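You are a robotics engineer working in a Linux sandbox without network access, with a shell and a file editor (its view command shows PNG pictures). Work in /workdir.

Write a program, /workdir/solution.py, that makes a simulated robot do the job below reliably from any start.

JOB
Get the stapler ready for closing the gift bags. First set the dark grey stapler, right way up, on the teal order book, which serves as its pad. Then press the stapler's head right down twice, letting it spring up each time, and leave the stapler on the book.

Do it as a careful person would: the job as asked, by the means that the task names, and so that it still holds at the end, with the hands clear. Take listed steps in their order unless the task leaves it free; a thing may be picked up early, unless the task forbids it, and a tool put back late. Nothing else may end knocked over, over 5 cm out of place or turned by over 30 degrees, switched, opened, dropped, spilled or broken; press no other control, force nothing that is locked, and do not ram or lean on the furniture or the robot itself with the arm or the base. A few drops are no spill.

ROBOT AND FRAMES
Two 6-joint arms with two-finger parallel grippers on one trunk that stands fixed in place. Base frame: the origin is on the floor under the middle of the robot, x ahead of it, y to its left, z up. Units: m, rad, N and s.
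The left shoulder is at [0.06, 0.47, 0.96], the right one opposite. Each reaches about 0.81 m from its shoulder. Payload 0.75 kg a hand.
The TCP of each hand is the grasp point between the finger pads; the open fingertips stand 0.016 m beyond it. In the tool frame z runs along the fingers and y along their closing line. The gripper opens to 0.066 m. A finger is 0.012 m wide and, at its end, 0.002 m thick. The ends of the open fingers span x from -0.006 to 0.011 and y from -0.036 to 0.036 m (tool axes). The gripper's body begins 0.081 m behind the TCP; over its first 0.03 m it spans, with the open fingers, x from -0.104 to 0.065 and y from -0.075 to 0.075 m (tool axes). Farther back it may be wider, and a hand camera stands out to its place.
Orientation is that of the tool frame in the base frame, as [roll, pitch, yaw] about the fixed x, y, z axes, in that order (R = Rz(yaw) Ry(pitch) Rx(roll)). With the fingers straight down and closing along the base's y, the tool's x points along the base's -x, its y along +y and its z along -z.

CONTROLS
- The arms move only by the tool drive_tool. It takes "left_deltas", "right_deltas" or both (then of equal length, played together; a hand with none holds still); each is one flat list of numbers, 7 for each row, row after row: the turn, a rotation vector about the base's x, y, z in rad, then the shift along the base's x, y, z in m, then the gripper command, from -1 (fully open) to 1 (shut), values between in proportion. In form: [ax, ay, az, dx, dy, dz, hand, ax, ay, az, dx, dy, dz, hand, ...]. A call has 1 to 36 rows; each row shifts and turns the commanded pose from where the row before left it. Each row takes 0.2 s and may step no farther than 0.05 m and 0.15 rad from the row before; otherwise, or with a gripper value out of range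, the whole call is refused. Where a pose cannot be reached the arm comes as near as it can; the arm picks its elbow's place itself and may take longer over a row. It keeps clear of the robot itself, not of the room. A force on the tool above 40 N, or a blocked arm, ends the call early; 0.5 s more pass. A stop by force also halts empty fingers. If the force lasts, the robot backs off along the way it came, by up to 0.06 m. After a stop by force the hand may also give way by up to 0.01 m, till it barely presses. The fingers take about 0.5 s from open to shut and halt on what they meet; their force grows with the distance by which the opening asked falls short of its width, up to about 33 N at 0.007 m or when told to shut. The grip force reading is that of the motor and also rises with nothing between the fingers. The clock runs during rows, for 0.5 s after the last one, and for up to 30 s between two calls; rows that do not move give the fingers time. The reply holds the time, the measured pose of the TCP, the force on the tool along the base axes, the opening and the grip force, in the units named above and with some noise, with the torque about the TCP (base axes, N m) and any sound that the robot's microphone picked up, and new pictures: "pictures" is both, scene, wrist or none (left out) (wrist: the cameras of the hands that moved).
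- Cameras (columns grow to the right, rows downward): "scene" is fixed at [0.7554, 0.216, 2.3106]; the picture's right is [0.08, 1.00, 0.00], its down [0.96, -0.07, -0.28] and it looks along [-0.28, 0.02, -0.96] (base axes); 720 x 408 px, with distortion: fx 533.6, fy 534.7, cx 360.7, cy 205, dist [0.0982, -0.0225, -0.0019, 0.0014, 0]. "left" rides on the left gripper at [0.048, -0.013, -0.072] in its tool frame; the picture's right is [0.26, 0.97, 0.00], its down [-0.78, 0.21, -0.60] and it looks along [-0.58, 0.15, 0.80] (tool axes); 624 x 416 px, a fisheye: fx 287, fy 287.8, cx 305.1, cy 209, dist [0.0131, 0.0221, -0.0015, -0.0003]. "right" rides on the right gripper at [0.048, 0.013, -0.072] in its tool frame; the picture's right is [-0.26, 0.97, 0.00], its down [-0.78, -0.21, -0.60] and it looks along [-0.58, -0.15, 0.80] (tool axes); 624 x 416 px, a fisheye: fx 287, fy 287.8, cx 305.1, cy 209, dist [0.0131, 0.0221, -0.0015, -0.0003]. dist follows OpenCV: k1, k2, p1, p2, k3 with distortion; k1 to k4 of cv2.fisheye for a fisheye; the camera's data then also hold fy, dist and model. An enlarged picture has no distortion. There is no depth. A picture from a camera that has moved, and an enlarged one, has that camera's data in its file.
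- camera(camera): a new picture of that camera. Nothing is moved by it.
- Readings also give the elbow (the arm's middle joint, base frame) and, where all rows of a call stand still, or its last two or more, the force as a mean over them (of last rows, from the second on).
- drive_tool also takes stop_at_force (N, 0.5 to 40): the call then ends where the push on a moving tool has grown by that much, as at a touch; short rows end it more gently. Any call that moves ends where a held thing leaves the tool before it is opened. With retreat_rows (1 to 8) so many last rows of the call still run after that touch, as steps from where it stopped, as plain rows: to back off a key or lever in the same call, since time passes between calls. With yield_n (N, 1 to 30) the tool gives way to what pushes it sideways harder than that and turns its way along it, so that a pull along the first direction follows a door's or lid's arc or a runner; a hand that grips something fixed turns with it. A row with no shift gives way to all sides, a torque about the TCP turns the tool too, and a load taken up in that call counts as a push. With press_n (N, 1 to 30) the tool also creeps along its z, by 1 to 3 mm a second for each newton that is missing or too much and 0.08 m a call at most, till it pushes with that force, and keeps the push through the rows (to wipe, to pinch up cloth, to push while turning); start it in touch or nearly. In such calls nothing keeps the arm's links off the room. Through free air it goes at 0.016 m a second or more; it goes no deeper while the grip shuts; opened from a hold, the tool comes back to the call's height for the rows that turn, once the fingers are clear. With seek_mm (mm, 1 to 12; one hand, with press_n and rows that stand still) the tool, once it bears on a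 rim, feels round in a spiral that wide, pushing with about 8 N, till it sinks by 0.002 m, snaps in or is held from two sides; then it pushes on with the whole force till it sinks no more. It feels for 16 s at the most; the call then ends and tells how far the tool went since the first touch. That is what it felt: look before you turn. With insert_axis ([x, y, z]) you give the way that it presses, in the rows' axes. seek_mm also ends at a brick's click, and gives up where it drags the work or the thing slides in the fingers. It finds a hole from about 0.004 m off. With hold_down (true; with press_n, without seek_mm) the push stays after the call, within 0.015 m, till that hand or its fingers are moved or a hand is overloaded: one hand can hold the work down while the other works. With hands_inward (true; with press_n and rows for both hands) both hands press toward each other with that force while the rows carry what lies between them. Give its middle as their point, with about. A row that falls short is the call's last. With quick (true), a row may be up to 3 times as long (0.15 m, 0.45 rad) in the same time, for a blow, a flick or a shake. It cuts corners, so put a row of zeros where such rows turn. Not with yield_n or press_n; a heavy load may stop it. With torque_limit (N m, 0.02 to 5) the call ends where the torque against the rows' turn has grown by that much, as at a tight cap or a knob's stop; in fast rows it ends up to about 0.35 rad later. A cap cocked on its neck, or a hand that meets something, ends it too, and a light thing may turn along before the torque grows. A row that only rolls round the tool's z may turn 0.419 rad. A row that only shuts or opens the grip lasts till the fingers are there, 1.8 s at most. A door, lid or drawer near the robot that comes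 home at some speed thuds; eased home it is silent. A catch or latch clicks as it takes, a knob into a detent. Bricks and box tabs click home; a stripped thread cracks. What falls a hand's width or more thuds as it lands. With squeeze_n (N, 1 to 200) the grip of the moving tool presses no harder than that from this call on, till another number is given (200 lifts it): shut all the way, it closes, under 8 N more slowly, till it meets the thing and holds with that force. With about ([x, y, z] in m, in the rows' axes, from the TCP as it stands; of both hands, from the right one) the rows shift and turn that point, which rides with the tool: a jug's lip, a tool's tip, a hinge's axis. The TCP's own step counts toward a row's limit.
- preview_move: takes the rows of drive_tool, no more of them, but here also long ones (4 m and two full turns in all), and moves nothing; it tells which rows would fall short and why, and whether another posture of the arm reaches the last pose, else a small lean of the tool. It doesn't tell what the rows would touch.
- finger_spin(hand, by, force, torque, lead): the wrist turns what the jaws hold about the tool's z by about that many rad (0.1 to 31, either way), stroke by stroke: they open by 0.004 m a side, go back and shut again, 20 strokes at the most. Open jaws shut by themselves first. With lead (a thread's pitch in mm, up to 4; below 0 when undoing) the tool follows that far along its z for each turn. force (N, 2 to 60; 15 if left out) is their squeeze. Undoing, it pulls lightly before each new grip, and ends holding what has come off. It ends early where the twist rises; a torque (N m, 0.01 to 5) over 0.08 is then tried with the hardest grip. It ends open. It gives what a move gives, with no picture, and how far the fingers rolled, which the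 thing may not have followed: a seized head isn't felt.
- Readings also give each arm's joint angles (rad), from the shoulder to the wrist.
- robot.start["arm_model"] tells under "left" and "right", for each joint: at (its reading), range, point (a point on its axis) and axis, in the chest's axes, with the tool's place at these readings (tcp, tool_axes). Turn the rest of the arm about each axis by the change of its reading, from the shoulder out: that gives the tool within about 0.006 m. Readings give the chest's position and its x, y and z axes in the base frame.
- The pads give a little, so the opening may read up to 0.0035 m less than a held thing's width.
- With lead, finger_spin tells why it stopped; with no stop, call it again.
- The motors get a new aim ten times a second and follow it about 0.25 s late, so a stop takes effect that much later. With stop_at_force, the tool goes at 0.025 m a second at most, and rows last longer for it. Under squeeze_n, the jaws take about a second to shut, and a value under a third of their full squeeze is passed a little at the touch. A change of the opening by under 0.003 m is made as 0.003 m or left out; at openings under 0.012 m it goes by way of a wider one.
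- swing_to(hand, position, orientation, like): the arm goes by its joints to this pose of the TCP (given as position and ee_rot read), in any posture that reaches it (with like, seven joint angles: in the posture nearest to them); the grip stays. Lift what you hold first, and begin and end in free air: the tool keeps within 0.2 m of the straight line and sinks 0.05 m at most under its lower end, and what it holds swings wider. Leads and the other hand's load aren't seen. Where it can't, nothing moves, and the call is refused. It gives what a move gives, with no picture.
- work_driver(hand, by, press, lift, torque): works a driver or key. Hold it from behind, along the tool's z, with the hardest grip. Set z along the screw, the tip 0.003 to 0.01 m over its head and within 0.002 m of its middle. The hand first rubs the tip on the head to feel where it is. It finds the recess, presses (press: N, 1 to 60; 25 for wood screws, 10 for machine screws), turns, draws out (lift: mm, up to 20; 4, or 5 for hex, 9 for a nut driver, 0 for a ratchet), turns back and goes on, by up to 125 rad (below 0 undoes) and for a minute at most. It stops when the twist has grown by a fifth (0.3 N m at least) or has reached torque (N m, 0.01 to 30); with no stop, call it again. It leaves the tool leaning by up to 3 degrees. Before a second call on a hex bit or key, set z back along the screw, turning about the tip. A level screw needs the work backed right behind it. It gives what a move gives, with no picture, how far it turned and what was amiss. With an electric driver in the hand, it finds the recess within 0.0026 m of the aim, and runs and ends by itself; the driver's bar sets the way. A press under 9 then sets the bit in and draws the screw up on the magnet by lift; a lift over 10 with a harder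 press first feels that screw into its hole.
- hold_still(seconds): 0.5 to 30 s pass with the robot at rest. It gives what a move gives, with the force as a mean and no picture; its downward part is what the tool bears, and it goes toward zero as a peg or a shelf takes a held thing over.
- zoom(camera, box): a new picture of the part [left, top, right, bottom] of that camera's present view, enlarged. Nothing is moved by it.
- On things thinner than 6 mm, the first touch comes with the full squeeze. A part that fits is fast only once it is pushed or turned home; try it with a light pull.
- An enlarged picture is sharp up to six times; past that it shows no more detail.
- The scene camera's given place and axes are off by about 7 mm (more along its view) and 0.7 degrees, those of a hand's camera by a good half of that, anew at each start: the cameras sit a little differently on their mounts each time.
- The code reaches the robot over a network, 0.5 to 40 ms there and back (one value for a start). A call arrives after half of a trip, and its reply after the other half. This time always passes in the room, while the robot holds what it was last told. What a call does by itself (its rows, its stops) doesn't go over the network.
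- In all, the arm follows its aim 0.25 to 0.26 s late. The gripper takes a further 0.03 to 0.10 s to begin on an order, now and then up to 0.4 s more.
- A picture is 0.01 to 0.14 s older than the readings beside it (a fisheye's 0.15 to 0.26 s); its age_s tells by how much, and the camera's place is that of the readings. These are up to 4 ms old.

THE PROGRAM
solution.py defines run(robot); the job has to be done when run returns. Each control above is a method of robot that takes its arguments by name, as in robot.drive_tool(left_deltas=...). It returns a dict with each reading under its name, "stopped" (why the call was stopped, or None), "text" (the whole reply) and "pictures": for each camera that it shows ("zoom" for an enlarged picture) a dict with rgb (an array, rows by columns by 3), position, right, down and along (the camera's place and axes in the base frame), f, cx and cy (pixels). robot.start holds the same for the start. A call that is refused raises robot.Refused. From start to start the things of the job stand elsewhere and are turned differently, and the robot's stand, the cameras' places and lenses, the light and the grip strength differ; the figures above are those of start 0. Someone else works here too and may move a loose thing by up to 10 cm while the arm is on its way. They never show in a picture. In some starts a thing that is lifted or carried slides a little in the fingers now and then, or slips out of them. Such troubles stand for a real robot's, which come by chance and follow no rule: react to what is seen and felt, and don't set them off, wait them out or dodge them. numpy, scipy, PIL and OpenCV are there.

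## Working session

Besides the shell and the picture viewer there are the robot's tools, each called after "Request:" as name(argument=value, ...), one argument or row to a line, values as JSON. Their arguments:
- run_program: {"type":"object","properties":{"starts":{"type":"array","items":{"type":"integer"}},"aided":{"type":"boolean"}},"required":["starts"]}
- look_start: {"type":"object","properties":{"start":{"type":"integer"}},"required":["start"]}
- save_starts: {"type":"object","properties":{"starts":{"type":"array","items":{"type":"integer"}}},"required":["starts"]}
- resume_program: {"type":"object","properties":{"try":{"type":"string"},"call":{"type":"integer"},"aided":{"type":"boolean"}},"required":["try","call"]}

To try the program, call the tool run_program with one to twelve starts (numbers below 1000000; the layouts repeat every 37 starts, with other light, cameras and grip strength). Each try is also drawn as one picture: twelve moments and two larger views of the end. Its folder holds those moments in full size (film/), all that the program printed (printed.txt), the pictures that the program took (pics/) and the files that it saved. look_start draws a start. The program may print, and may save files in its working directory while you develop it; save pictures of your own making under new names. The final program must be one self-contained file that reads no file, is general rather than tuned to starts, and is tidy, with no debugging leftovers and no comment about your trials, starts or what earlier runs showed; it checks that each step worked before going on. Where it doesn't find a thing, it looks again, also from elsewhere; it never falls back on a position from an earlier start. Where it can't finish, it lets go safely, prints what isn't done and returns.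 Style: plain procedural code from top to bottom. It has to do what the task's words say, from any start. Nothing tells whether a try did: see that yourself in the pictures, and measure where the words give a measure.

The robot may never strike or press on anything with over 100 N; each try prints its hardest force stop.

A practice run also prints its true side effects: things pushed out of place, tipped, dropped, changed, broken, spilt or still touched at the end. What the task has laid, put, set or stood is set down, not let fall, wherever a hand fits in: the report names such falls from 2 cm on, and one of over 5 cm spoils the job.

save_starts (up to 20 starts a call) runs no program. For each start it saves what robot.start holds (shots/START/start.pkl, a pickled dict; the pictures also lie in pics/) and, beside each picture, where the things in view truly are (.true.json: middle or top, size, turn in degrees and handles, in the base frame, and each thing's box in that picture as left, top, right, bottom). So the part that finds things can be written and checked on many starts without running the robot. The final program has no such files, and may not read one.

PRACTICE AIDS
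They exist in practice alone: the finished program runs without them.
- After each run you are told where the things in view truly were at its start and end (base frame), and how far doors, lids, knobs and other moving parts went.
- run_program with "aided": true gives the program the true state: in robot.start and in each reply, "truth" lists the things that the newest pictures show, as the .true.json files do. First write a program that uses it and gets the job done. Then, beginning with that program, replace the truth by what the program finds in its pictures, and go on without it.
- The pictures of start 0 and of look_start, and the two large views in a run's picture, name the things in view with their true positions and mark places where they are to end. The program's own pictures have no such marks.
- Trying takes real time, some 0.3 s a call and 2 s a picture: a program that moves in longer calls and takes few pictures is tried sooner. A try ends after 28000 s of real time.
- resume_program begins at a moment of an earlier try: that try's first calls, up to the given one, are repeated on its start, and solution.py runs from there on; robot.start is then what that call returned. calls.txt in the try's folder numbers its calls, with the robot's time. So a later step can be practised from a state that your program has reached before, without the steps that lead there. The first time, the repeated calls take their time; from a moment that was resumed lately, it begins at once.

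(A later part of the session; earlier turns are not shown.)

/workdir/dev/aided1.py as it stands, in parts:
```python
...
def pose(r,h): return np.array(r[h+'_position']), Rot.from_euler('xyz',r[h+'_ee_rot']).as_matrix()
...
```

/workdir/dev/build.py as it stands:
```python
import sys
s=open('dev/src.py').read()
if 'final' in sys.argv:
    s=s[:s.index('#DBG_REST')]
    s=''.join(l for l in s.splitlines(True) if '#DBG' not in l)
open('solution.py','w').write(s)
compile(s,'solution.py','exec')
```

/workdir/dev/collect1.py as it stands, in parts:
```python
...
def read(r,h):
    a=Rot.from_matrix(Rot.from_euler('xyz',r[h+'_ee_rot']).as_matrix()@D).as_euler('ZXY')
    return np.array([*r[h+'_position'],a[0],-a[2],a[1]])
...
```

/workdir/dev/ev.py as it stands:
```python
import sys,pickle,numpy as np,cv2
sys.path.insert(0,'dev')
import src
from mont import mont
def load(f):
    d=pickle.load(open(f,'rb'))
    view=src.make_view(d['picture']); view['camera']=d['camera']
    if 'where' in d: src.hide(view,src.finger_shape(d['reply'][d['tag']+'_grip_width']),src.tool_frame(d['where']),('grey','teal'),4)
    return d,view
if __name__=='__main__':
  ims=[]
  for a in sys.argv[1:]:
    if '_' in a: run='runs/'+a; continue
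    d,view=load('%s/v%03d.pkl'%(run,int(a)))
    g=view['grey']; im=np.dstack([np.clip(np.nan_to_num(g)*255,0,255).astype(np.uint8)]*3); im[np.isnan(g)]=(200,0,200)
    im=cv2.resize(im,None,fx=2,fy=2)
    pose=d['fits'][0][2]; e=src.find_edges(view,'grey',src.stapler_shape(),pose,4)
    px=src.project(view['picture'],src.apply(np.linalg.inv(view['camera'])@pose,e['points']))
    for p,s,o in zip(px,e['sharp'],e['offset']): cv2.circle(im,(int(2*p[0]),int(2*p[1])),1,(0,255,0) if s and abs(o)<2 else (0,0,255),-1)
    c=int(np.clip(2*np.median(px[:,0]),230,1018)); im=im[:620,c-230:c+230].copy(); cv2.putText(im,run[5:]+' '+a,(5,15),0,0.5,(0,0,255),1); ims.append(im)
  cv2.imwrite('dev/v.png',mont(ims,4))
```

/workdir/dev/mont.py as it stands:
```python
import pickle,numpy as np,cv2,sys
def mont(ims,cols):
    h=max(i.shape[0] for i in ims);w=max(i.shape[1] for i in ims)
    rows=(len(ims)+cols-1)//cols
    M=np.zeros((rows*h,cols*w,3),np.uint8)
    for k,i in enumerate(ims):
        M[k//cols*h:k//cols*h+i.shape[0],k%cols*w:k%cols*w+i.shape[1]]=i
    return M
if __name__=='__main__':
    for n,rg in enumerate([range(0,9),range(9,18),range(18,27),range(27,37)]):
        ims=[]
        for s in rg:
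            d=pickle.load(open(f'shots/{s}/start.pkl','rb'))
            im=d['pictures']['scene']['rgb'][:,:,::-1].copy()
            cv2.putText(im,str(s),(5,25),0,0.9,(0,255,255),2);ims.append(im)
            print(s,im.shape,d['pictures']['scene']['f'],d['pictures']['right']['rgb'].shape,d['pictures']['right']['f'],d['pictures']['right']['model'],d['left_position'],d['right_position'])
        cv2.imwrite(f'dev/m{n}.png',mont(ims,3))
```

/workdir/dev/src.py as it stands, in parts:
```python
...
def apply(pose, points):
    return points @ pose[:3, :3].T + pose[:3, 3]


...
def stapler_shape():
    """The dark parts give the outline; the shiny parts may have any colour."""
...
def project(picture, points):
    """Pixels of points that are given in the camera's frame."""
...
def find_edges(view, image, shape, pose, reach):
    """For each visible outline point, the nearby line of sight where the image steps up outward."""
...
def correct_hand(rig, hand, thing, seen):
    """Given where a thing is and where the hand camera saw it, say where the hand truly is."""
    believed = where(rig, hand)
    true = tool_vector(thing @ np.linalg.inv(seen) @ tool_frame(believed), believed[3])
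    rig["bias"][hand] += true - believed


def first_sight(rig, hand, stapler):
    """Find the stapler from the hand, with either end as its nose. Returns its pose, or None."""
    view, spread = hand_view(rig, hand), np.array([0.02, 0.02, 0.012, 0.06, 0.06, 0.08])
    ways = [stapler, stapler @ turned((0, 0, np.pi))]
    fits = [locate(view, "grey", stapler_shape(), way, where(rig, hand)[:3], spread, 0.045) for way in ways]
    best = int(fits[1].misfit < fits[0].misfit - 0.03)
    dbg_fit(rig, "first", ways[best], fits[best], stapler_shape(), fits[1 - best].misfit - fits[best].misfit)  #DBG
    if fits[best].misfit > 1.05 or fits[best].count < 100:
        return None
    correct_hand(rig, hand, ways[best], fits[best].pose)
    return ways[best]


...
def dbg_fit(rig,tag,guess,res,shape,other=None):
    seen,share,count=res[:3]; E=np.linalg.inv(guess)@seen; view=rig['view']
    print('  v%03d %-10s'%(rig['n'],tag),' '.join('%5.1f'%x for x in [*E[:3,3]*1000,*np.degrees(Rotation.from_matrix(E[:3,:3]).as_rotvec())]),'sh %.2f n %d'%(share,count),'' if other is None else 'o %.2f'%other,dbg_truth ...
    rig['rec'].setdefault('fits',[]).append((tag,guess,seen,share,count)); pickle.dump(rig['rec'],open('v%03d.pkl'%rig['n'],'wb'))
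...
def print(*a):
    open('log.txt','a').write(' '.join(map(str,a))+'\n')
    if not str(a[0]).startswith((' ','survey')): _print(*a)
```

```bash
cd /workdir; cat dev/fv.py; ls runs/021_start71/pics | head -50
```

```text
import sys,pickle,numpy as np,cv2
sys.path.insert(0,'dev')
import src
from ev import load
from mont import mont
ims=[]
for a in sys.argv[1:]:
    if '_' in a: run='runs/'+a; continue
    d,view=load('%s/v%03d.pkl'%(run,int(a))); g0=d['fits'][0][1]
    T=[t for t in d['truth'] if t['name']=='dark grey stapler'][0]
    if abs(src.wrap(src.heading_of(g0)-np.radians(T['yaw']-90)))>1.6: g0=g0@src.turned((0,0,np.pi))
    for e in (0,np.pi):
        r=src.locate(view,'grey',src.stapler_shape(),g0@src.turned((0,0,e)),d['where'][:3],np.array([0.02,0.02,0.012,0.06,0.06,0.08]),0.045); pose=r.pose
        g=view['grey']; im=np.dstack([np.clip(np.nan_to_num(g)*255,0,255).astype(np.uint8)]*3); im[np.isnan(g)]=(200,0,200)
        im=cv2.resize(im,None,fx=2.5,fy=2.5,interpolation=cv2.INTER_CUBIC)
        E=src.find_edges(view,'grey',src.stapler_shape(),pose,4)
        px=src.project(view['picture'],src.apply(np.linalg.inv(view['camera'])@pose,E['points']))
        for p,s,o in zip(px,E['sharp'],E['offset']): cv2.circle(im,(int(2.5*p[0]+.75),int(2.5*p[1]+.75)),1,(0,255,0) if s and abs(o)<2 else (0,0,255),-1)
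        c=int(np.clip(2.5*np.median(px[:,0]),220,1340)); r0=int(np.clip(2.5*px[:,1].mean()-300,0,440)); im=im[r0:r0+560,c-220:c+220].copy()
        cv2.putText(im,'%s %s m%.2f t%.0f z%.0f'%(run[5:],a,r.misfit,np.degrees(np.arccos(pose[2,2])),1e3*(pose[2,3]-g0[2,3])),(5,15),0,0.5,(0,0,255),1); ims.append(im)
cv2.imwrite('dev/v.png',mont(ims,4))
000_left.json
000_left.png
000_right.json
000_right.png
000_scene.json
000_scene.png
004_scene.json
004_scene.png
005_zoom.json
005_zoom.png
006_zoom.json
006_zoom.png
010_left.json
010_left.png
015_left.json
015_left.png
018_left.json
018_left.png
021_left.json
021_left.png
027_left.json
027_left.png
031_left.json
031_left.png
034_left.json
034_left.png
038_left.json
038_left.png
041_left.json
041_left.png
053_left.json
053_left.png
062_scene.json
062_scene.png
063_zoom.json
063_zoom.png
064_zoom.json
064_zoom.png
068_left.json
068_left.png
073_left.json
073_left.png
078_left.json
078_left.png
083_left.json
083_left.png
087_scene.json
087_scene.png
088_zoom.json
088_zoom.png
```

```bash
cd /workdir; cat > dev/z1.py <<'EOF'
import sys,pickle,numpy as np,cv2
sys.path.insert(0,'dev')
import src
from ev import load
B,R=pickle.load(open('dev/bench6.pkl','rb'))
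ims=[]
for name in sys.argv[1:]:
    i=[k for k,b in enumerate(B) if name in b['f']][0]
    d,view=load(B[i]['f']); f=min(R[i][0],key=lambda f:f[3]+0.02*f[4]@f[4]); pose=f[0]
    s=4
    im=cv2.resize(np.ascontiguousarray(d['picture']['rgb'][:,:,::-1]),None,fx=s,fy=s,interpolation=cv2.INTER_CUBIC)
    im=(255*(im/255.)**0.6).astype(np.uint8)
    E=src.find_edges(view,'grey',src.stapler_shape(),pose,4)
    px=src.project(view['picture'],src.apply(np.linalg.inv(view['camera'])@pose,E['points']))
    for p,sh,o in zip(px,E['sharp'],E['offset']): cv2.circle(im,(int(s*p[0]+1.5),int(s*p[1]+1.5)),1,(0,255,0) if sh and abs(o)<1 else (0,0,255),-1)
    c=int(s*np.median(px[:,0])); r0=int(np.clip(s*px[:,1].mean()-450,0,416*s-900)); ims.append(im[r0:r0+900,c-330:c+330])
cv2.imwrite('dev/v.png',np.hstack(ims))
EOF
python3 dev/z1.py 021_start71/v017 021_start71/v031
```

```text
(no output)
```

View /workdir/dev/v.png

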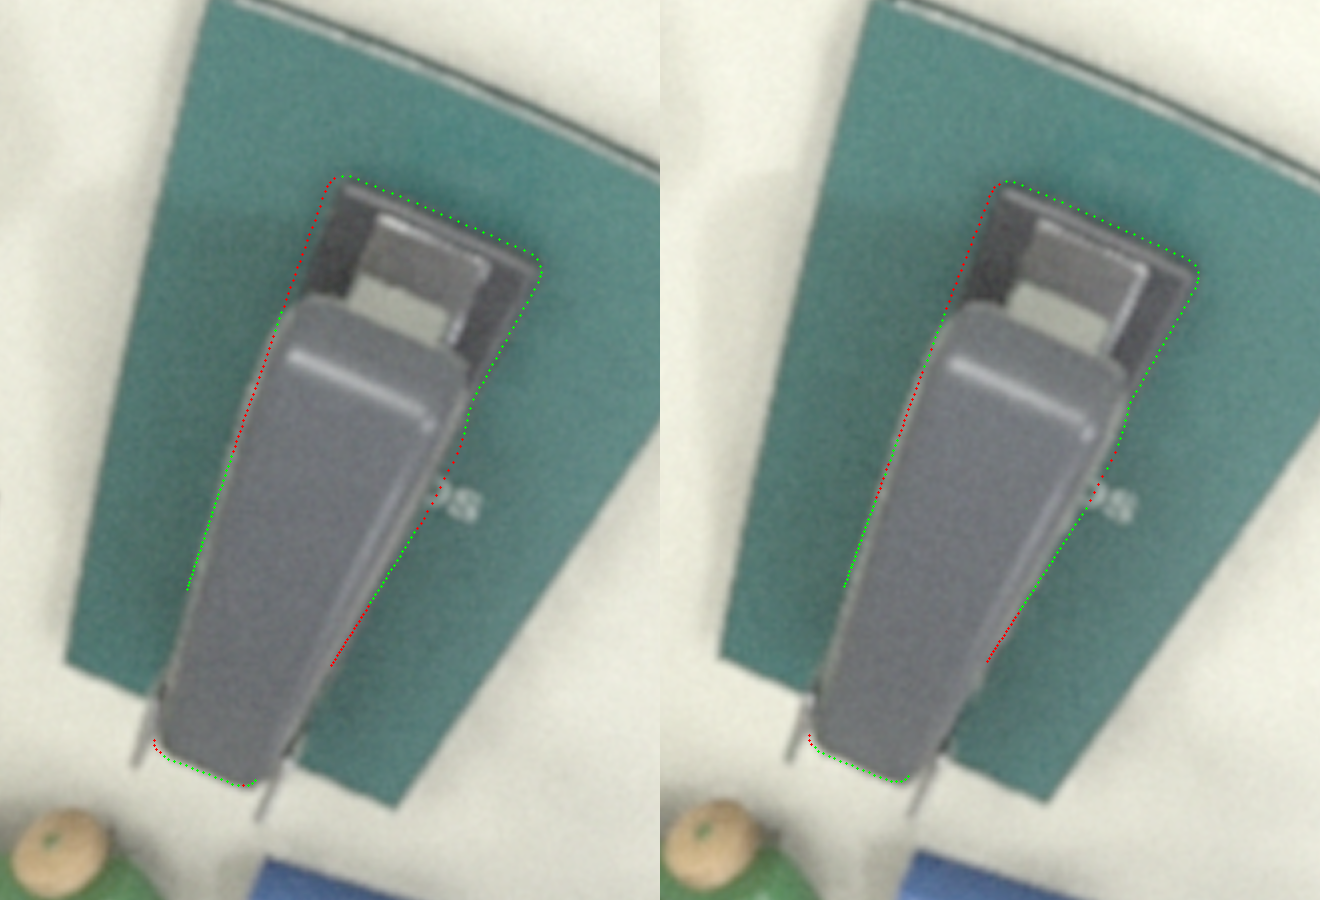

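```bash
cd /workdir; cp dev/src.py dev/src_v6.py; python3 - <<'EOF'
s=open('dev/src.py').read()
old=s[s.index("    best = int(fits[1].misfit < fits[0].misfit - 0.03)"):s.index("    correct_hand(rig, hand, ways[best], fits[best].pose)")]
new='''    # A standing stapler looks tilted only by the few degrees that the hand's readings are off.
    doubts = [seen.misfit + 3.3 * max(np.arccos(min(seen.pose[2, 2], 1)) - 0.14, 0) for seen in fits]
    best = int(doubts[1] < doubts[0] - 0.05)
    dbg_fit(rig, "first", ways[best], fits[best], stapler_shape(), doubts[1 - best] - doubts[best])  #DBG
    if fits[best].misfit > 1.1 or fits[best].count < 100:
        return None
'''
s=s.replace(old,new); open('dev/src.py','w').write(s)
EOF
python3 - <<'EOF'
import pickle,numpy as np
B,R=pickle.load(open('/workdir/dev/bench6.pkl','rb'))
M=[]
for b,AW in zip(B,R):
    f=[min(L,key=lambda f:f[3]+0.04*np.linalg.norm(f[4])) for L in AW]
    d=[x[3]+0.04*np.linalg.norm(x[4])+3.3*max(np.arccos(min(x[0][2,2],1))-0.14,0) for x in f]
    M.append((round(d[1]-d[0],2),b['f']))
print(sorted(M)[:8])
EOF
python3 dev/build.py
```

```text
[(np.float64(0.07), 'runs/018_start50/v009.pkl'), (np.float64(0.07), 'runs/020_start67/v025.pkl'), (np.float64(0.12), 'runs/021_start71/v019.pkl'), (np.float64(0.15), 'runs/014_start40/v004.pkl'), (np.float64(0.15), 'runs/016_start69/v024.pkl'), (np.float64(0.18), 'runs/018_start55/v024.pkl'), (np.float64(0.19), 'runs/020_start65/v009.pkl'), (np.float64(0.2), 'runs/012_start58/v024.pkl')]
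```

Request:
run_program(
  starts=[71,75,76,77,78,79,80,81,82,83,84,85],
  aided=true,
)

```text
start 71: the program ran to its end; ended at 135 s after 140 calls; force stops 0; side effects: none; picture: runs/023_start71/film.png
truly, at the start (base frame, m): dark grey stapler middle [0.352, 0.162, 0.937], turned -59.0 degrees; teal order book middle [0.384, 0.004, 0.924], turned 70.0 degrees; stapler head middle [0.349, 0.16, 0.952], turned to -0.0 degrees (shut 0.0, open 8.0); toy car middle [0.58, -0.12, 0.951], turned -70.0 degrees; pack of cards middle [0.59, 0.0, 0.929], turned -98.0 degrees
truly, at the end (base frame, m): dark grey stapler middle [0.384, 0.003, 0.946], turned -111.0 degrees; teal order book middle [0.384, 0.004, 0.924], turned 70.0 degrees; stapler head middle [0.381, 0.004, 0.961], turned to -0.0 degrees (shut 0.0, open 8.0); wrapping paper sheet middle [0.575, 0.612, 0.921], its own corners [[0.325, 0.914, 0.92], [0.346, 0.294, 0.92], [0.825, 0.31, 0.92], [0.805, 0.93, 0.921]], 100% lying open; wrapping paper sheet middle [0.585, 0.644, 0.921], its own corners [[0.333, 0.945, 0.92], [0.357, 0.326, 0.925], [0.836, 0.344, 0.92], [0.813, 0.963, 0.921]], 100% lying open; wrapping paper sheet middle [0.556, 0.713, 0.92], its own corners [[0.354, 0.999, 0.92], [0.283, 0.494, 0.923], [0.758, 0.427, 0.92], [0.829, 0.932, 0.92]], 100% lying open; folded wrapping sheet middle [0.573, 0.76, 0.923], its own corners [[0.332, 0.788, 0.922], [0.33, 0.843, 0.921], [0.81, 0.857, 0.922], [0.812, 0.801, 0.922]], 47% lying open; wrapping paper sheet middle [0.609, 0.708, 0.92], its own corners [[0.422, 1.046, 0.923], [0.322, 0.449, 0.92], [0.796, 0.37, 0.92], [0.895, 0.967, 0.92]], 100% lying open
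truly, parts that move: stapler head turns from 0 (shut) to 8 (open) degrees: -0 at the start, -0 to 8 on the way, -0 at the end
The stapler could not be taken where it had been seen; looking again.
Done: the stapler stands on the book and its head was pressed twice.

start 75: the program ran to its end; ended at 192 s after 202 calls; force stops 0; side effects: none; picture: runs/023_start75/film.png
truly, at the start (base frame, m): dark grey stapler middle [0.447, 0.094, 0.937], turned 116.0 degrees; teal order book middle [0.497, -0.095, 0.924], turned 68.0 degrees; stapler head middle [0.451, 0.096, 0.952], turned to -0.0 degrees (shut 0.0, open 8.0)
truly, at the end (base frame, m): dark grey stapler middle [0.494, -0.094, 0.946], turned -101.0 degrees; teal order book middle [0.497, -0.095, 0.924], turned 68.0 degrees; stapler head middle [0.49, -0.094, 0.961], turned to -0.0 degrees (shut 0.0, open 8.0)
truly, parts that move: stapler head turns from 0 (shut) to 8 (open) degrees: -0 at the start, -0 to 8 on the way, -0 at the end; top counter unit drawer slides from 0 (shut) to 455 (open) mm: 0 at the start, 0 to 0 on the way, 0 at the end
Done: the stapler stands on the book and its head was pressed twice.

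start 76: the program ran to its end; ended at 191 s after 193 calls; force stops 0; side effects: none; picture: runs/023_start76/film.png
truly, at the start (base frame, m): dark grey stapler middle [0.477, 0.073, 0.937], turned -157.0 degrees; teal order book middle [0.441, -0.122, 0.924], turned -102.0 degrees; stapler head middle [0.475, 0.077, 0.952], turned to -0.0 degrees (shut 0.0, open 8.0); toy car middle [0.63, -0.22, 0.951], turned -70.0 degrees; pack of cards middle [0.64, -0.1, 0.929], turned -98.0 degrees
truly, at the end (base frame, m): dark grey stapler middle [0.44, -0.125, 0.946], turned 76.0 degrees; teal order book middle [0.441, -0.121, 0.924], turned -102.0 degrees; stapler head middle [0.444, -0.126, 0.961], turned to -0.0 degrees (shut 0.0, open 8.0); wrapping paper sheet middle [0.606, 0.613, 0.92], its own corners [[0.404, 0.899, 0.92], [0.333, 0.394, 0.923], [0.808, 0.327, 0.92], [0.879, 0.832, 0.92]], 100% lying open; wrapping paper sheet middle [0.625, 0.512, 0.921], its own corners [[0.375, 0.814, 0.92], [0.396, 0.194, 0.92], [0.875, 0.21, 0.92], [0.855, 0.83, 0.921]], 100% lying open; wrapping paper sheet middle [0.635, 0.544, 0.921], its own corners [[0.383, 0.845, 0.92], [0.407, 0.226, 0.925], [0.886, 0.244, 0.92], [0.863, 0.863, 0.921]], 100% lying open; folded wrapping sheet middle [0.623, 0.66, 0.923], its own corners [[0.382, 0.688, 0.922], [0.38, 0.743, 0.921], [0.86, 0.757, 0.922], [0.862, 0.701, 0.922]], 47% lying open
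truly, parts that move: stapler head turns from 0 (shut) to 8 (open) degrees: -0 at the start, -0 to 8 on the way, -0 at the end; top counter unit drawer slides from 0 (shut) to 455 (open) mm: 0 at the start, 0 to 0 on the way, 0 at the end
Done: the stapler stands on the book and its head was pressed twice.

start 77: the program ran to its end; ended at 177 s after 174 calls; force stops 1, the hardest at 48 N; side effects: none; picture: runs/023_start77/film.png
truly, at the start (base frame, m): dark grey stapler middle [0.377, 0.172, 0.937], turned 81.0 degrees; teal order book middle [0.373, -0.039, 0.924], turned 71.0 degrees; stapler head middle [0.381, 0.171, 0.952], turned to -0.0 degrees (shut 0.0, open 8.0); pack of cards middle [0.59, -0.05, 0.929], turned -98.0 degrees; toy car middle [0.58, -0.17, 0.951], turned -70.0 degrees; wrapping paper sheet middle [0.575, 0.562, 0.921], its own corners [[0.325, 0.864, 0.92], [0.346, 0.244, 0.92], [0.825, 0.26, 0.92], [0.805, 0.88, 0.921]], 100% lying open
truly, at the end (base frame, m): dark grey stapler middle [0.384, -0.037, 0.946], turned 67.0 degrees; teal order book middle [0.373, -0.039, 0.924], turned 71.0 degrees; stapler head middle [0.387, -0.038, 0.961], turned to -0.0 degrees (shut 0.0, open 8.0); wrapping paper sheet middle [0.575, 0.562, 0.921], its own corners [[0.325, 0.864, 0.92], [0.346, 0.244, 0.92], [0.825, 0.26, 0.92], [0.805, 0.88, 0.921]], 100% lying open; wrapping paper sheet middle [0.585, 0.594, 0.921], its own corners [[0.333, 0.895, 0.92], [0.357, 0.276, 0.925], [0.836, 0.294, 0.92], [0.813, 0.913, 0.921]], 100% lying open; wrapping paper sheet middle [0.556, 0.663, 0.92], its own corners [[0.354, 0.949, 0.92], [0.283, 0.444, 0.923], [0.758, 0.377, 0.92], [0.829, 0.882, 0.92]], 100%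 lying open; folded wrapping sheet middle [0.573, 0.71, 0.923], its own corners [[0.332, 0.738, 0.922], [0.33, 0.793, 0.921], [0.81, 0.807, 0.922], [0.812, 0.751, 0.922]], 47% lying open; wrapping paper sheet middle [0.609, 0.658, 0.92], its own corners [[0.422, 0.996, 0.923], [0.322, 0.399, 0.92], [0.796, 0.32, 0.92], [0.895, 0.917, 0.92]], 100% lying open
truly, parts that move: stapler head turns from 0 (shut) to 8 (open) degrees: -0 at the start, -0 to 8 on the way, -0 at the end; top counter unit drawer slides from 0 (shut) to 455 (open) mm: 0 at the start, 0 to 0 on the way, 0 at the end
The stapler could not be taken where it had been seen; looking again.
The stapler slipped from the fingers; looking for it.
Done: the stapler stands on the book and its head was pressed twice.

start 78: the program ran to its end; ended at 122 s after 124 calls; force stops 0; side effects: none; picture: runs/023_start78/film.png
truly, at the start (base frame, m): dark grey stapler middle [0.326, 0.177, 0.937], turned -180.0 degrees; teal order book middle [0.375, 0.005, 0.924], turned 90.0 degrees; stapler head middle [0.326, 0.181, 0.952], turned to -0.0 degrees (shut 0.0, open 8.0); wrapping paper sheet middle [0.575, 0.612, 0.921], its own corners [[0.325, 0.914, 0.92], [0.346, 0.294, 0.92], [0.825, 0.31, 0.92], [0.805, 0.93, 0.921]], 100% lying open; pack of cards middle [0.59, 0.0, 0.929], turned -98.0 degrees; coin middle [0.726, 0.17, 0.921], turned -10.0 degrees; wrapping paper sheet middle [0.585, 0.644, 0.921], its own corners [[0.333, 0.945, 0.92], [0.357, 0.326, 0.925], [0.836, 0.344, 0.92], [0.813, 0.963, 0.921]], 100% lying open; coin middle [0.75, 0.21, 0.921], turned -90.0 degrees
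truly, at the end (base frame, m): dark grey stapler middle [0.374, 0.012, 0.946], turned -91.0 degrees; teal order book middle [0.375, 0.005, 0.924], turned 90.0 degrees; stapler head middle [0.37, 0.012, 0.961], turned to -0.0 degrees (shut 0.0, open 8.0); wrapping paper sheet middle [0.575, 0.612, 0.921], its own corners [[0.325, 0.914, 0.92], [0.346, 0.294, 0.92], [0.825, 0.31, 0.92], [0.805, 0.93, 0.921]], 100% lying open; wrapping paper sheet middle [0.585, 0.644, 0.921], its own corners [[0.333, 0.945, 0.92], [0.357, 0.326, 0.925], [0.836, 0.344, 0.92], [0.813, 0.963, 0.921]], 100% lying open; wrapping paper sheet middle [0.556, 0.713, 0.92], its own corners [[0.354, 0.999, 0.92], [0.283, 0.494, 0.923], [0.758, 0.427, 0.92], [0.829, 0.932, 0.92]], 100% lying open; folded wrapping sheet middle [0.573, 0.76, 0.923], its own corners [[0.332, 0.788, 0.922], [0.33, 0.843, 0.921], [0.81, 0.857, 0.922], [0.812, 0.801, 0.922]], 47% lying open; wrapping paper sheet middle [0.609, 0.708, 0.92], its own corners [[0.422, 1.046, 0.923], [0.322, 0.449, 0.92], [0.796, 0.37, 0.92], [0.895, 0.967, 0.92]], 100% lying open
truly, parts that move: stapler head turns from 0 (shut) to 8 (open) degrees: -0 at the start, -0 to 8 on the way, -0 at the end; top counter unit drawer slides from 0 (shut) to 455 (open) mm: 0 at the start, 0 to 0 on the way, 0 at the end
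Done: the stapler stands on the book and its head was pressed twice.

start 79: the program ran to its end; ended at 197 s after 205 calls; force stops 0; side effects: none; picture: runs/023_start79/film.png
truly, at the start (base frame, m): dark grey stapler middle [0.626, 0.231, 0.937], turned 94.0 degrees; teal order book middle [0.486, -0.057, 0.924], turned 164.0 degrees; stapler head middle [0.63, 0.231, 0.952], turned to -0.0 degrees (shut 0.0, open 8.0); toy car middle [0.63, -0.12, 0.951], turned -70.0 degrees; pack of cards middle [0.64, 0.0, 0.929], turned -98.0 degrees
truly, at the end (base frame, m): dark grey stapler middle [0.489, -0.053, 0.946], turned -16.0 degrees; teal order book middle [0.487, -0.057, 0.924], turned 164.0 degrees; stapler head middle [0.487, -0.057, 0.961], turned to -0.0 degrees (shut 0.0, open 8.0); wrapping paper sheet middle [0.625, 0.612, 0.921], its own corners [[0.375, 0.914, 0.92], [0.396, 0.294, 0.92], [0.875, 0.31, 0.92], [0.855, 0.93, 0.921]], 100% lying open; wrapping paper sheet middle [0.635, 0.644, 0.921], its own corners [[0.383, 0.945, 0.92], [0.407, 0.326, 0.925], [0.886, 0.344, 0.92], [0.863, 0.963, 0.921]], 100% lying open; wrapping paper sheet middle [0.606, 0.713, 0.92], its own corners [[0.404, 0.999, 0.92], [0.333, 0.494, 0.923], [0.808, 0.427, 0.92], [0.879, 0.932, 0.92]], 100% lying open
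truly, parts that move: stapler head turns from 0 (shut) to 8 (open) degrees: -0 at the start, -0 to 8 on the way, -0 at the end; top counter unit drawer slides from 0 (shut) to 455 (open) mm: 0 at the start, 0 to 0 on the way, 0 at the end
Done: the stapler stands on the book and its head was pressed twice.

start 80: the program ran to its end; ended at 135 s after 138 calls; force stops 1, the hardest at 40 N; side effects: none; picture: runs/023_start80/film.png
truly, at the start (base frame, m): dark grey stapler middle [0.539, 0.069, 0.937], turned 141.0 degrees; teal order book middle [0.49, -0.135, 0.924], turned 3.0 degrees; stapler head middle [0.541, 0.072, 0.952], turned to -0.0 degrees (shut 0.0, open 8.0); folded wrapping sheet middle [0.623, 0.61, 0.923], its own corners [[0.382, 0.638, 0.922], [0.38, 0.693, 0.921], [0.86, 0.707, 0.922], [0.862, 0.651, 0.922]], 47% lying open; wrapping paper sheet middle [0.606, 0.563, 0.92], its own corners [[0.404, 0.849, 0.92], [0.333, 0.344, 0.923], [0.808, 0.277, 0.92], [0.879, 0.782, 0.92]], 100% lying open; wrapping paper sheet middle [0.659, 0.558, 0.92], its own corners [[0.472, 0.896, 0.923], [0.372, 0.299, 0.92], [0.846, 0.22, 0.92], [0.945, 0.817, 0.92]], 100% lying open; pack of cards middle [0.64, -0.15, 0.929], turned -98.0 degrees; toy car middle [0.63, -0.27, 0.951], turned -70.0 degrees; wrapping paper sheet middle [0.635, 0.494, 0.921], its own corners [[0.383, 0.795, 0.92], [0.407, 0.176, 0.925], [0.886, 0.194, 0.92], [0.863, 0.813, 0.921]], 100% lying open; wrapping paper sheet middle [0.625, 0.462, 0.921], its own corners [[0.375, 0.764, 0.92], [0.396, 0.144, 0.92], [0.875, 0.16, 0.92], [0.855, 0.78, 0.921]], 100% lying open
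truly, at the end (base frame, m): dark grey stapler middle [0.484, -0.13, 0.946], turned -175.0 degrees; teal order book middle [0.49, -0.135, 0.924], turned 3.0 degrees; stapler head middle [0.484, -0.126, 0.961], turned to -0.0 degrees (shut 0.0, open 8.0); wrapping paper sheet middle [0.606, 0.563, 0.92], its own corners [[0.404, 0.849, 0.92], [0.333, 0.344, 0.923], [0.808, 0.277, 0.92], [0.879, 0.782, 0.92]], 100% lying open; wrapping paper sheet middle [0.625, 0.462, 0.921], its own corners [[0.375, 0.764, 0.92], [0.396, 0.144, 0.92], [0.875, 0.16, 0.92], [0.855, 0.78, 0.921]], 100% lying open; wrapping paper sheet middle [0.635, 0.494, 0.921], its own corners [[0.383, 0.795, 0.92], [0.407, 0.176, 0.925], [0.886, 0.194, 0.92], [0.863, 0.813, 0.921]], 100% lying open; folded wrapping sheet middle [0.623, 0.61, 0.923], its own corners [[0.382, 0.638, 0.922], [0.38, 0.693, 0.921], [0.86, 0.707, 0.922], [0.862, 0.651, 0.922]], 47% lying open; wrapping paper sheet middle [0.659, 0.558, 0.92], its own corners [[0.472, 0.896, 0.923], [0.372, 0.299, 0.92], [0.846, 0.22, 0.92], [0.945, 0.817, 0.92]], 100% lying open
truly, parts that move: stapler head turns from 0 (shut) to 8 (open) degrees: -0 at the start, -0 to 8 on the way, -0 at the end; top counter unit drawer slides from 0 (shut) to 455 (open) mm: 0 at the start, 0 to 0 on the way, 0 at the end
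Done: the stapler stands on the book and its head was pressed twice.

start 81: the program ran to its end; ended at 178 s after 189 calls; force stops 0; side effects: none; picture: runs/023_start81/film.png
truly, at the start (base frame, m): dark grey stapler middle [0.405, 0.029, 0.937], turned 48.0 degrees; teal order book middle [0.479, -0.156, 0.924], turned -9.0 degrees; stapler head middle [0.408, 0.026, 0.952], turned to -0.0 degrees (shut 0.0, open 8.0); toy car middle [0.63, -0.22, 0.951], turned -70.0 degrees; pack of cards middle [0.64, -0.1, 0.929], turned -98.0 degrees
truly, at the end (base frame, m): dark grey stapler middle [0.481, -0.156, 0.946], turned -10.0 degrees; teal order book middle [0.479, -0.156, 0.924], turned -9.0 degrees; stapler head middle [0.48, -0.16, 0.961], turned to -0.0 degrees (shut 0.0, open 8.0); wrapping paper sheet middle [0.606, 0.613, 0.92], its own corners [[0.404, 0.899, 0.92], [0.333, 0.394, 0.923], [0.808, 0.327, 0.92], [0.879, 0.832, 0.92]], 100% lying open; wrapping paper sheet middle [0.625, 0.512, 0.921], its own corners [[0.375, 0.814, 0.92], [0.396, 0.194, 0.92], [0.875, 0.21, 0.92], [0.855, 0.83, 0.921]], 100% lying open; wrapping paper sheet middle [0.635, 0.544, 0.921], its own corners [[0.383, 0.845, 0.92], [0.407, 0.226, 0.925], [0.886, 0.244, 0.92], [0.863, 0.863, 0.921]], 100% lying open; folded wrapping sheet middle [0.623, 0.66, 0.923], its own corners [[0.382, 0.688, 0.922], [0.38, 0.743, 0.921], [0.86, 0.757, 0.922], [0.862, 0.701, 0.922]], 47% lying open
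truly, parts that move: stapler head turns from 0 (shut) to 8 (open) degrees: -0 at the start, -0 to 8 on the way, -0 at the end; top counter unit drawer slides from 0 (shut) to 455 (open) mm: 0 at the start, 0 to 0 on the way, 0 at the end
Done: the stapler stands on the book and its head was pressed twice.

start 82: the program ran to its end; ended at 122 s after 128 calls; force stops 0; side effects: none; picture: runs/023_start82/film.png
truly, at the start (base frame, m): dark grey stapler middle [0.438, 0.215, 0.937], turned -171.0 degrees; teal order book middle [0.458, 0.043, 0.924], turned 85.0 degrees; stapler head middle [0.437, 0.219, 0.952], turned to -0.0 degrees (shut 0.0, open 8.0)
truly, at the end (base frame, m): dark grey stapler middle [0.469, 0.052, 0.946], turned -94.0 degrees; teal order book middle [0.458, 0.043, 0.924], turned 85.0 degrees; stapler head middle [0.465, 0.052, 0.961], turned to -0.0 degrees (shut 0.0, open 8.0); wrapping paper sheet middle [0.625, 0.612, 0.921], its own corners [[0.375, 0.914, 0.92], [0.396, 0.294, 0.92], [0.875, 0.31, 0.92], [0.855, 0.93, 0.921]], 100% lying open; wrapping paper sheet middle [0.635, 0.644, 0.921], its own corners [[0.383, 0.945, 0.92], [0.407, 0.326, 0.925], [0.886, 0.344, 0.92], [0.863, 0.963, 0.921]], 100% lying open; wrapping paper sheet middle [0.606, 0.713, 0.92], its own corners [[0.404, 0.999, 0.92], [0.333, 0.494, 0.923], [0.808, 0.427, 0.92], [0.879, 0.932, 0.92]], 100% lying open
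truly, parts that move: stapler head turns from 0 (shut) to 8 (open) degrees: -0 at the start, -0 to 8 on the way, -0 at the end
Done: the stapler stands on the book and its head was pressed twice.

start 83: the program ran to its end; ended at 179 s after 181 calls; force stops 0; side effects: none; picture: runs/023_start83/film.png
truly, at the start (base frame, m): dark grey stapler middle [0.483, 0.162, 0.937], turned 61.0 degrees; teal order book middle [0.513, -0.061, 0.924], turned -80.0 degrees; stapler head middle [0.486, 0.16, 0.952], turned to -0.0 degrees (shut 0.0, open 8.0); toy car middle [0.68, -0.17, 0.951], turned -70.0 degrees; pack of cards middle [0.69, -0.05, 0.929], turned -98.0 degrees
truly, at the end (base frame, m): dark grey stapler middle [0.523, -0.063, 0.946], turned -79.0 degrees; teal order book middle [0.513, -0.061, 0.924], turned -80.0 degrees; stapler head middle [0.519, -0.064, 0.961], turned to -0.0 degrees (shut 0.0, open 8.0)
truly, parts that move: stapler head turns from 0 (shut) to 8 (open) degrees: -0 at the start, -0 to 8 on the way, -0 at the end; top counter unit drawer slides from 0 (shut) to 455 (open) mm: 0 at the start, 0 to 0 on the way, 0 at the end
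Done: the stapler stands on the book and its head was pressed twice.

start 84: the program ran to its end; ended at 181 s after 195 calls; force stops 0; side effects: none; picture: runs/023_start84/film.png
truly, at the start (base frame, m): dark grey stapler middle [0.513, 0.186, 0.937], turned 70.0 degrees; teal order book middle [0.478, -0.061, 0.924], turned -26.0 degrees; stapler head middle [0.517, 0.185, 0.952], turned to -0.0 degrees (shut 0.0, open 8.0); toy car middle [0.63, -0.12, 0.951], turned -70.0 degrees; pack of cards middle [0.64, 0.0, 0.929], turned -98.0 degrees
truly, at the end (base frame, m): dark grey stapler middle [0.491, -0.052, 0.946], turned -25.0 degrees; teal order book middle [0.478, -0.061, 0.924], turned -26.0 degrees; stapler head middle [0.489, -0.055, 0.961], turned to -0.0 degrees (shut 0.0, open 8.0); wrapping paper sheet middle [0.625, 0.612, 0.921], its own corners [[0.375, 0.914, 0.92], [0.396, 0.294, 0.92], [0.875, 0.31, 0.92], [0.855, 0.93, 0.921]], 100% lying open; wrapping paper sheet middle [0.635, 0.644, 0.921], its own corners [[0.383, 0.945, 0.92], [0.407, 0.326, 0.925], [0.887, 0.344, 0.92], [0.863, 0.963, 0.921]], 100% lying open; wrapping paper sheet middle [0.606, 0.713, 0.92], its own corners [[0.404, 0.999, 0.92], [0.333, 0.494, 0.923], [0.808, 0.427, 0.92], [0.88, 0.932, 0.92]], 100% lying open
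truly, parts that move: stapler head turns from 0 (shut) to 8 (open) degrees: -0 at the start, -0 to 8 on the way, -0 at the end; top counter unit drawer slides from 0 (shut) to 455 (open) mm: 0 at the start, 0 to 0 on the way, 0 at the end
Done: the stapler stands on the book and its head was pressed twice.

start 85: the program ran to its end; ended at 277 s after 278 calls; force stops 0; side effects: none; picture: runs/023_start85/film.png
truly, at the start (base frame, m): dark grey stapler middle [0.466, 0.151, 0.937], turned 28.0 degrees; teal order book middle [0.473, -0.044, 0.924], turned -24.0 degrees; stapler head middle [0.468, 0.147, 0.952], turned to -0.0 degrees (shut 0.0, open 8.0); toy car middle [0.63, -0.07, 0.951], turned -70.0 degrees; pack of cards middle [0.64, 0.05, 0.929], turned -98.0 degrees
truly, at the end (base frame, m): dark grey stapler middle [0.48, -0.038, 0.946], turned -22.0 degrees; teal order book middle [0.476, -0.046, 0.924], turned -25.0 degrees; stapler head middle [0.478, -0.042, 0.961], turned to -0.0 degrees (shut 0.0, open 8.0); wrapping paper sheet middle [0.625, 0.662, 0.921], its own corners [[0.375, 0.964, 0.92], [0.396, 0.344, 0.92], [0.875, 0.36, 0.92], [0.855, 0.98, 0.921]], 100% lying open
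truly, parts that move: stapler head turns from 0 (shut) to 8 (open) degrees: -0 at the start, -0 to 8 on the way, -0 at the end; top counter unit drawer slides from 0 (shut) to 455 (open) mm: 0 at the start, 0 to 0 on the way, 0 at the end
The stapler slipped from the fingers; looking for it.
The stapler slipped from the fingers; looking for it.
The stapler slipped from the fingers; looking for it.
The stapler could not be taken where it had been seen; looking again.
Done: the stapler stands on the book and its head was pressed twice.
```

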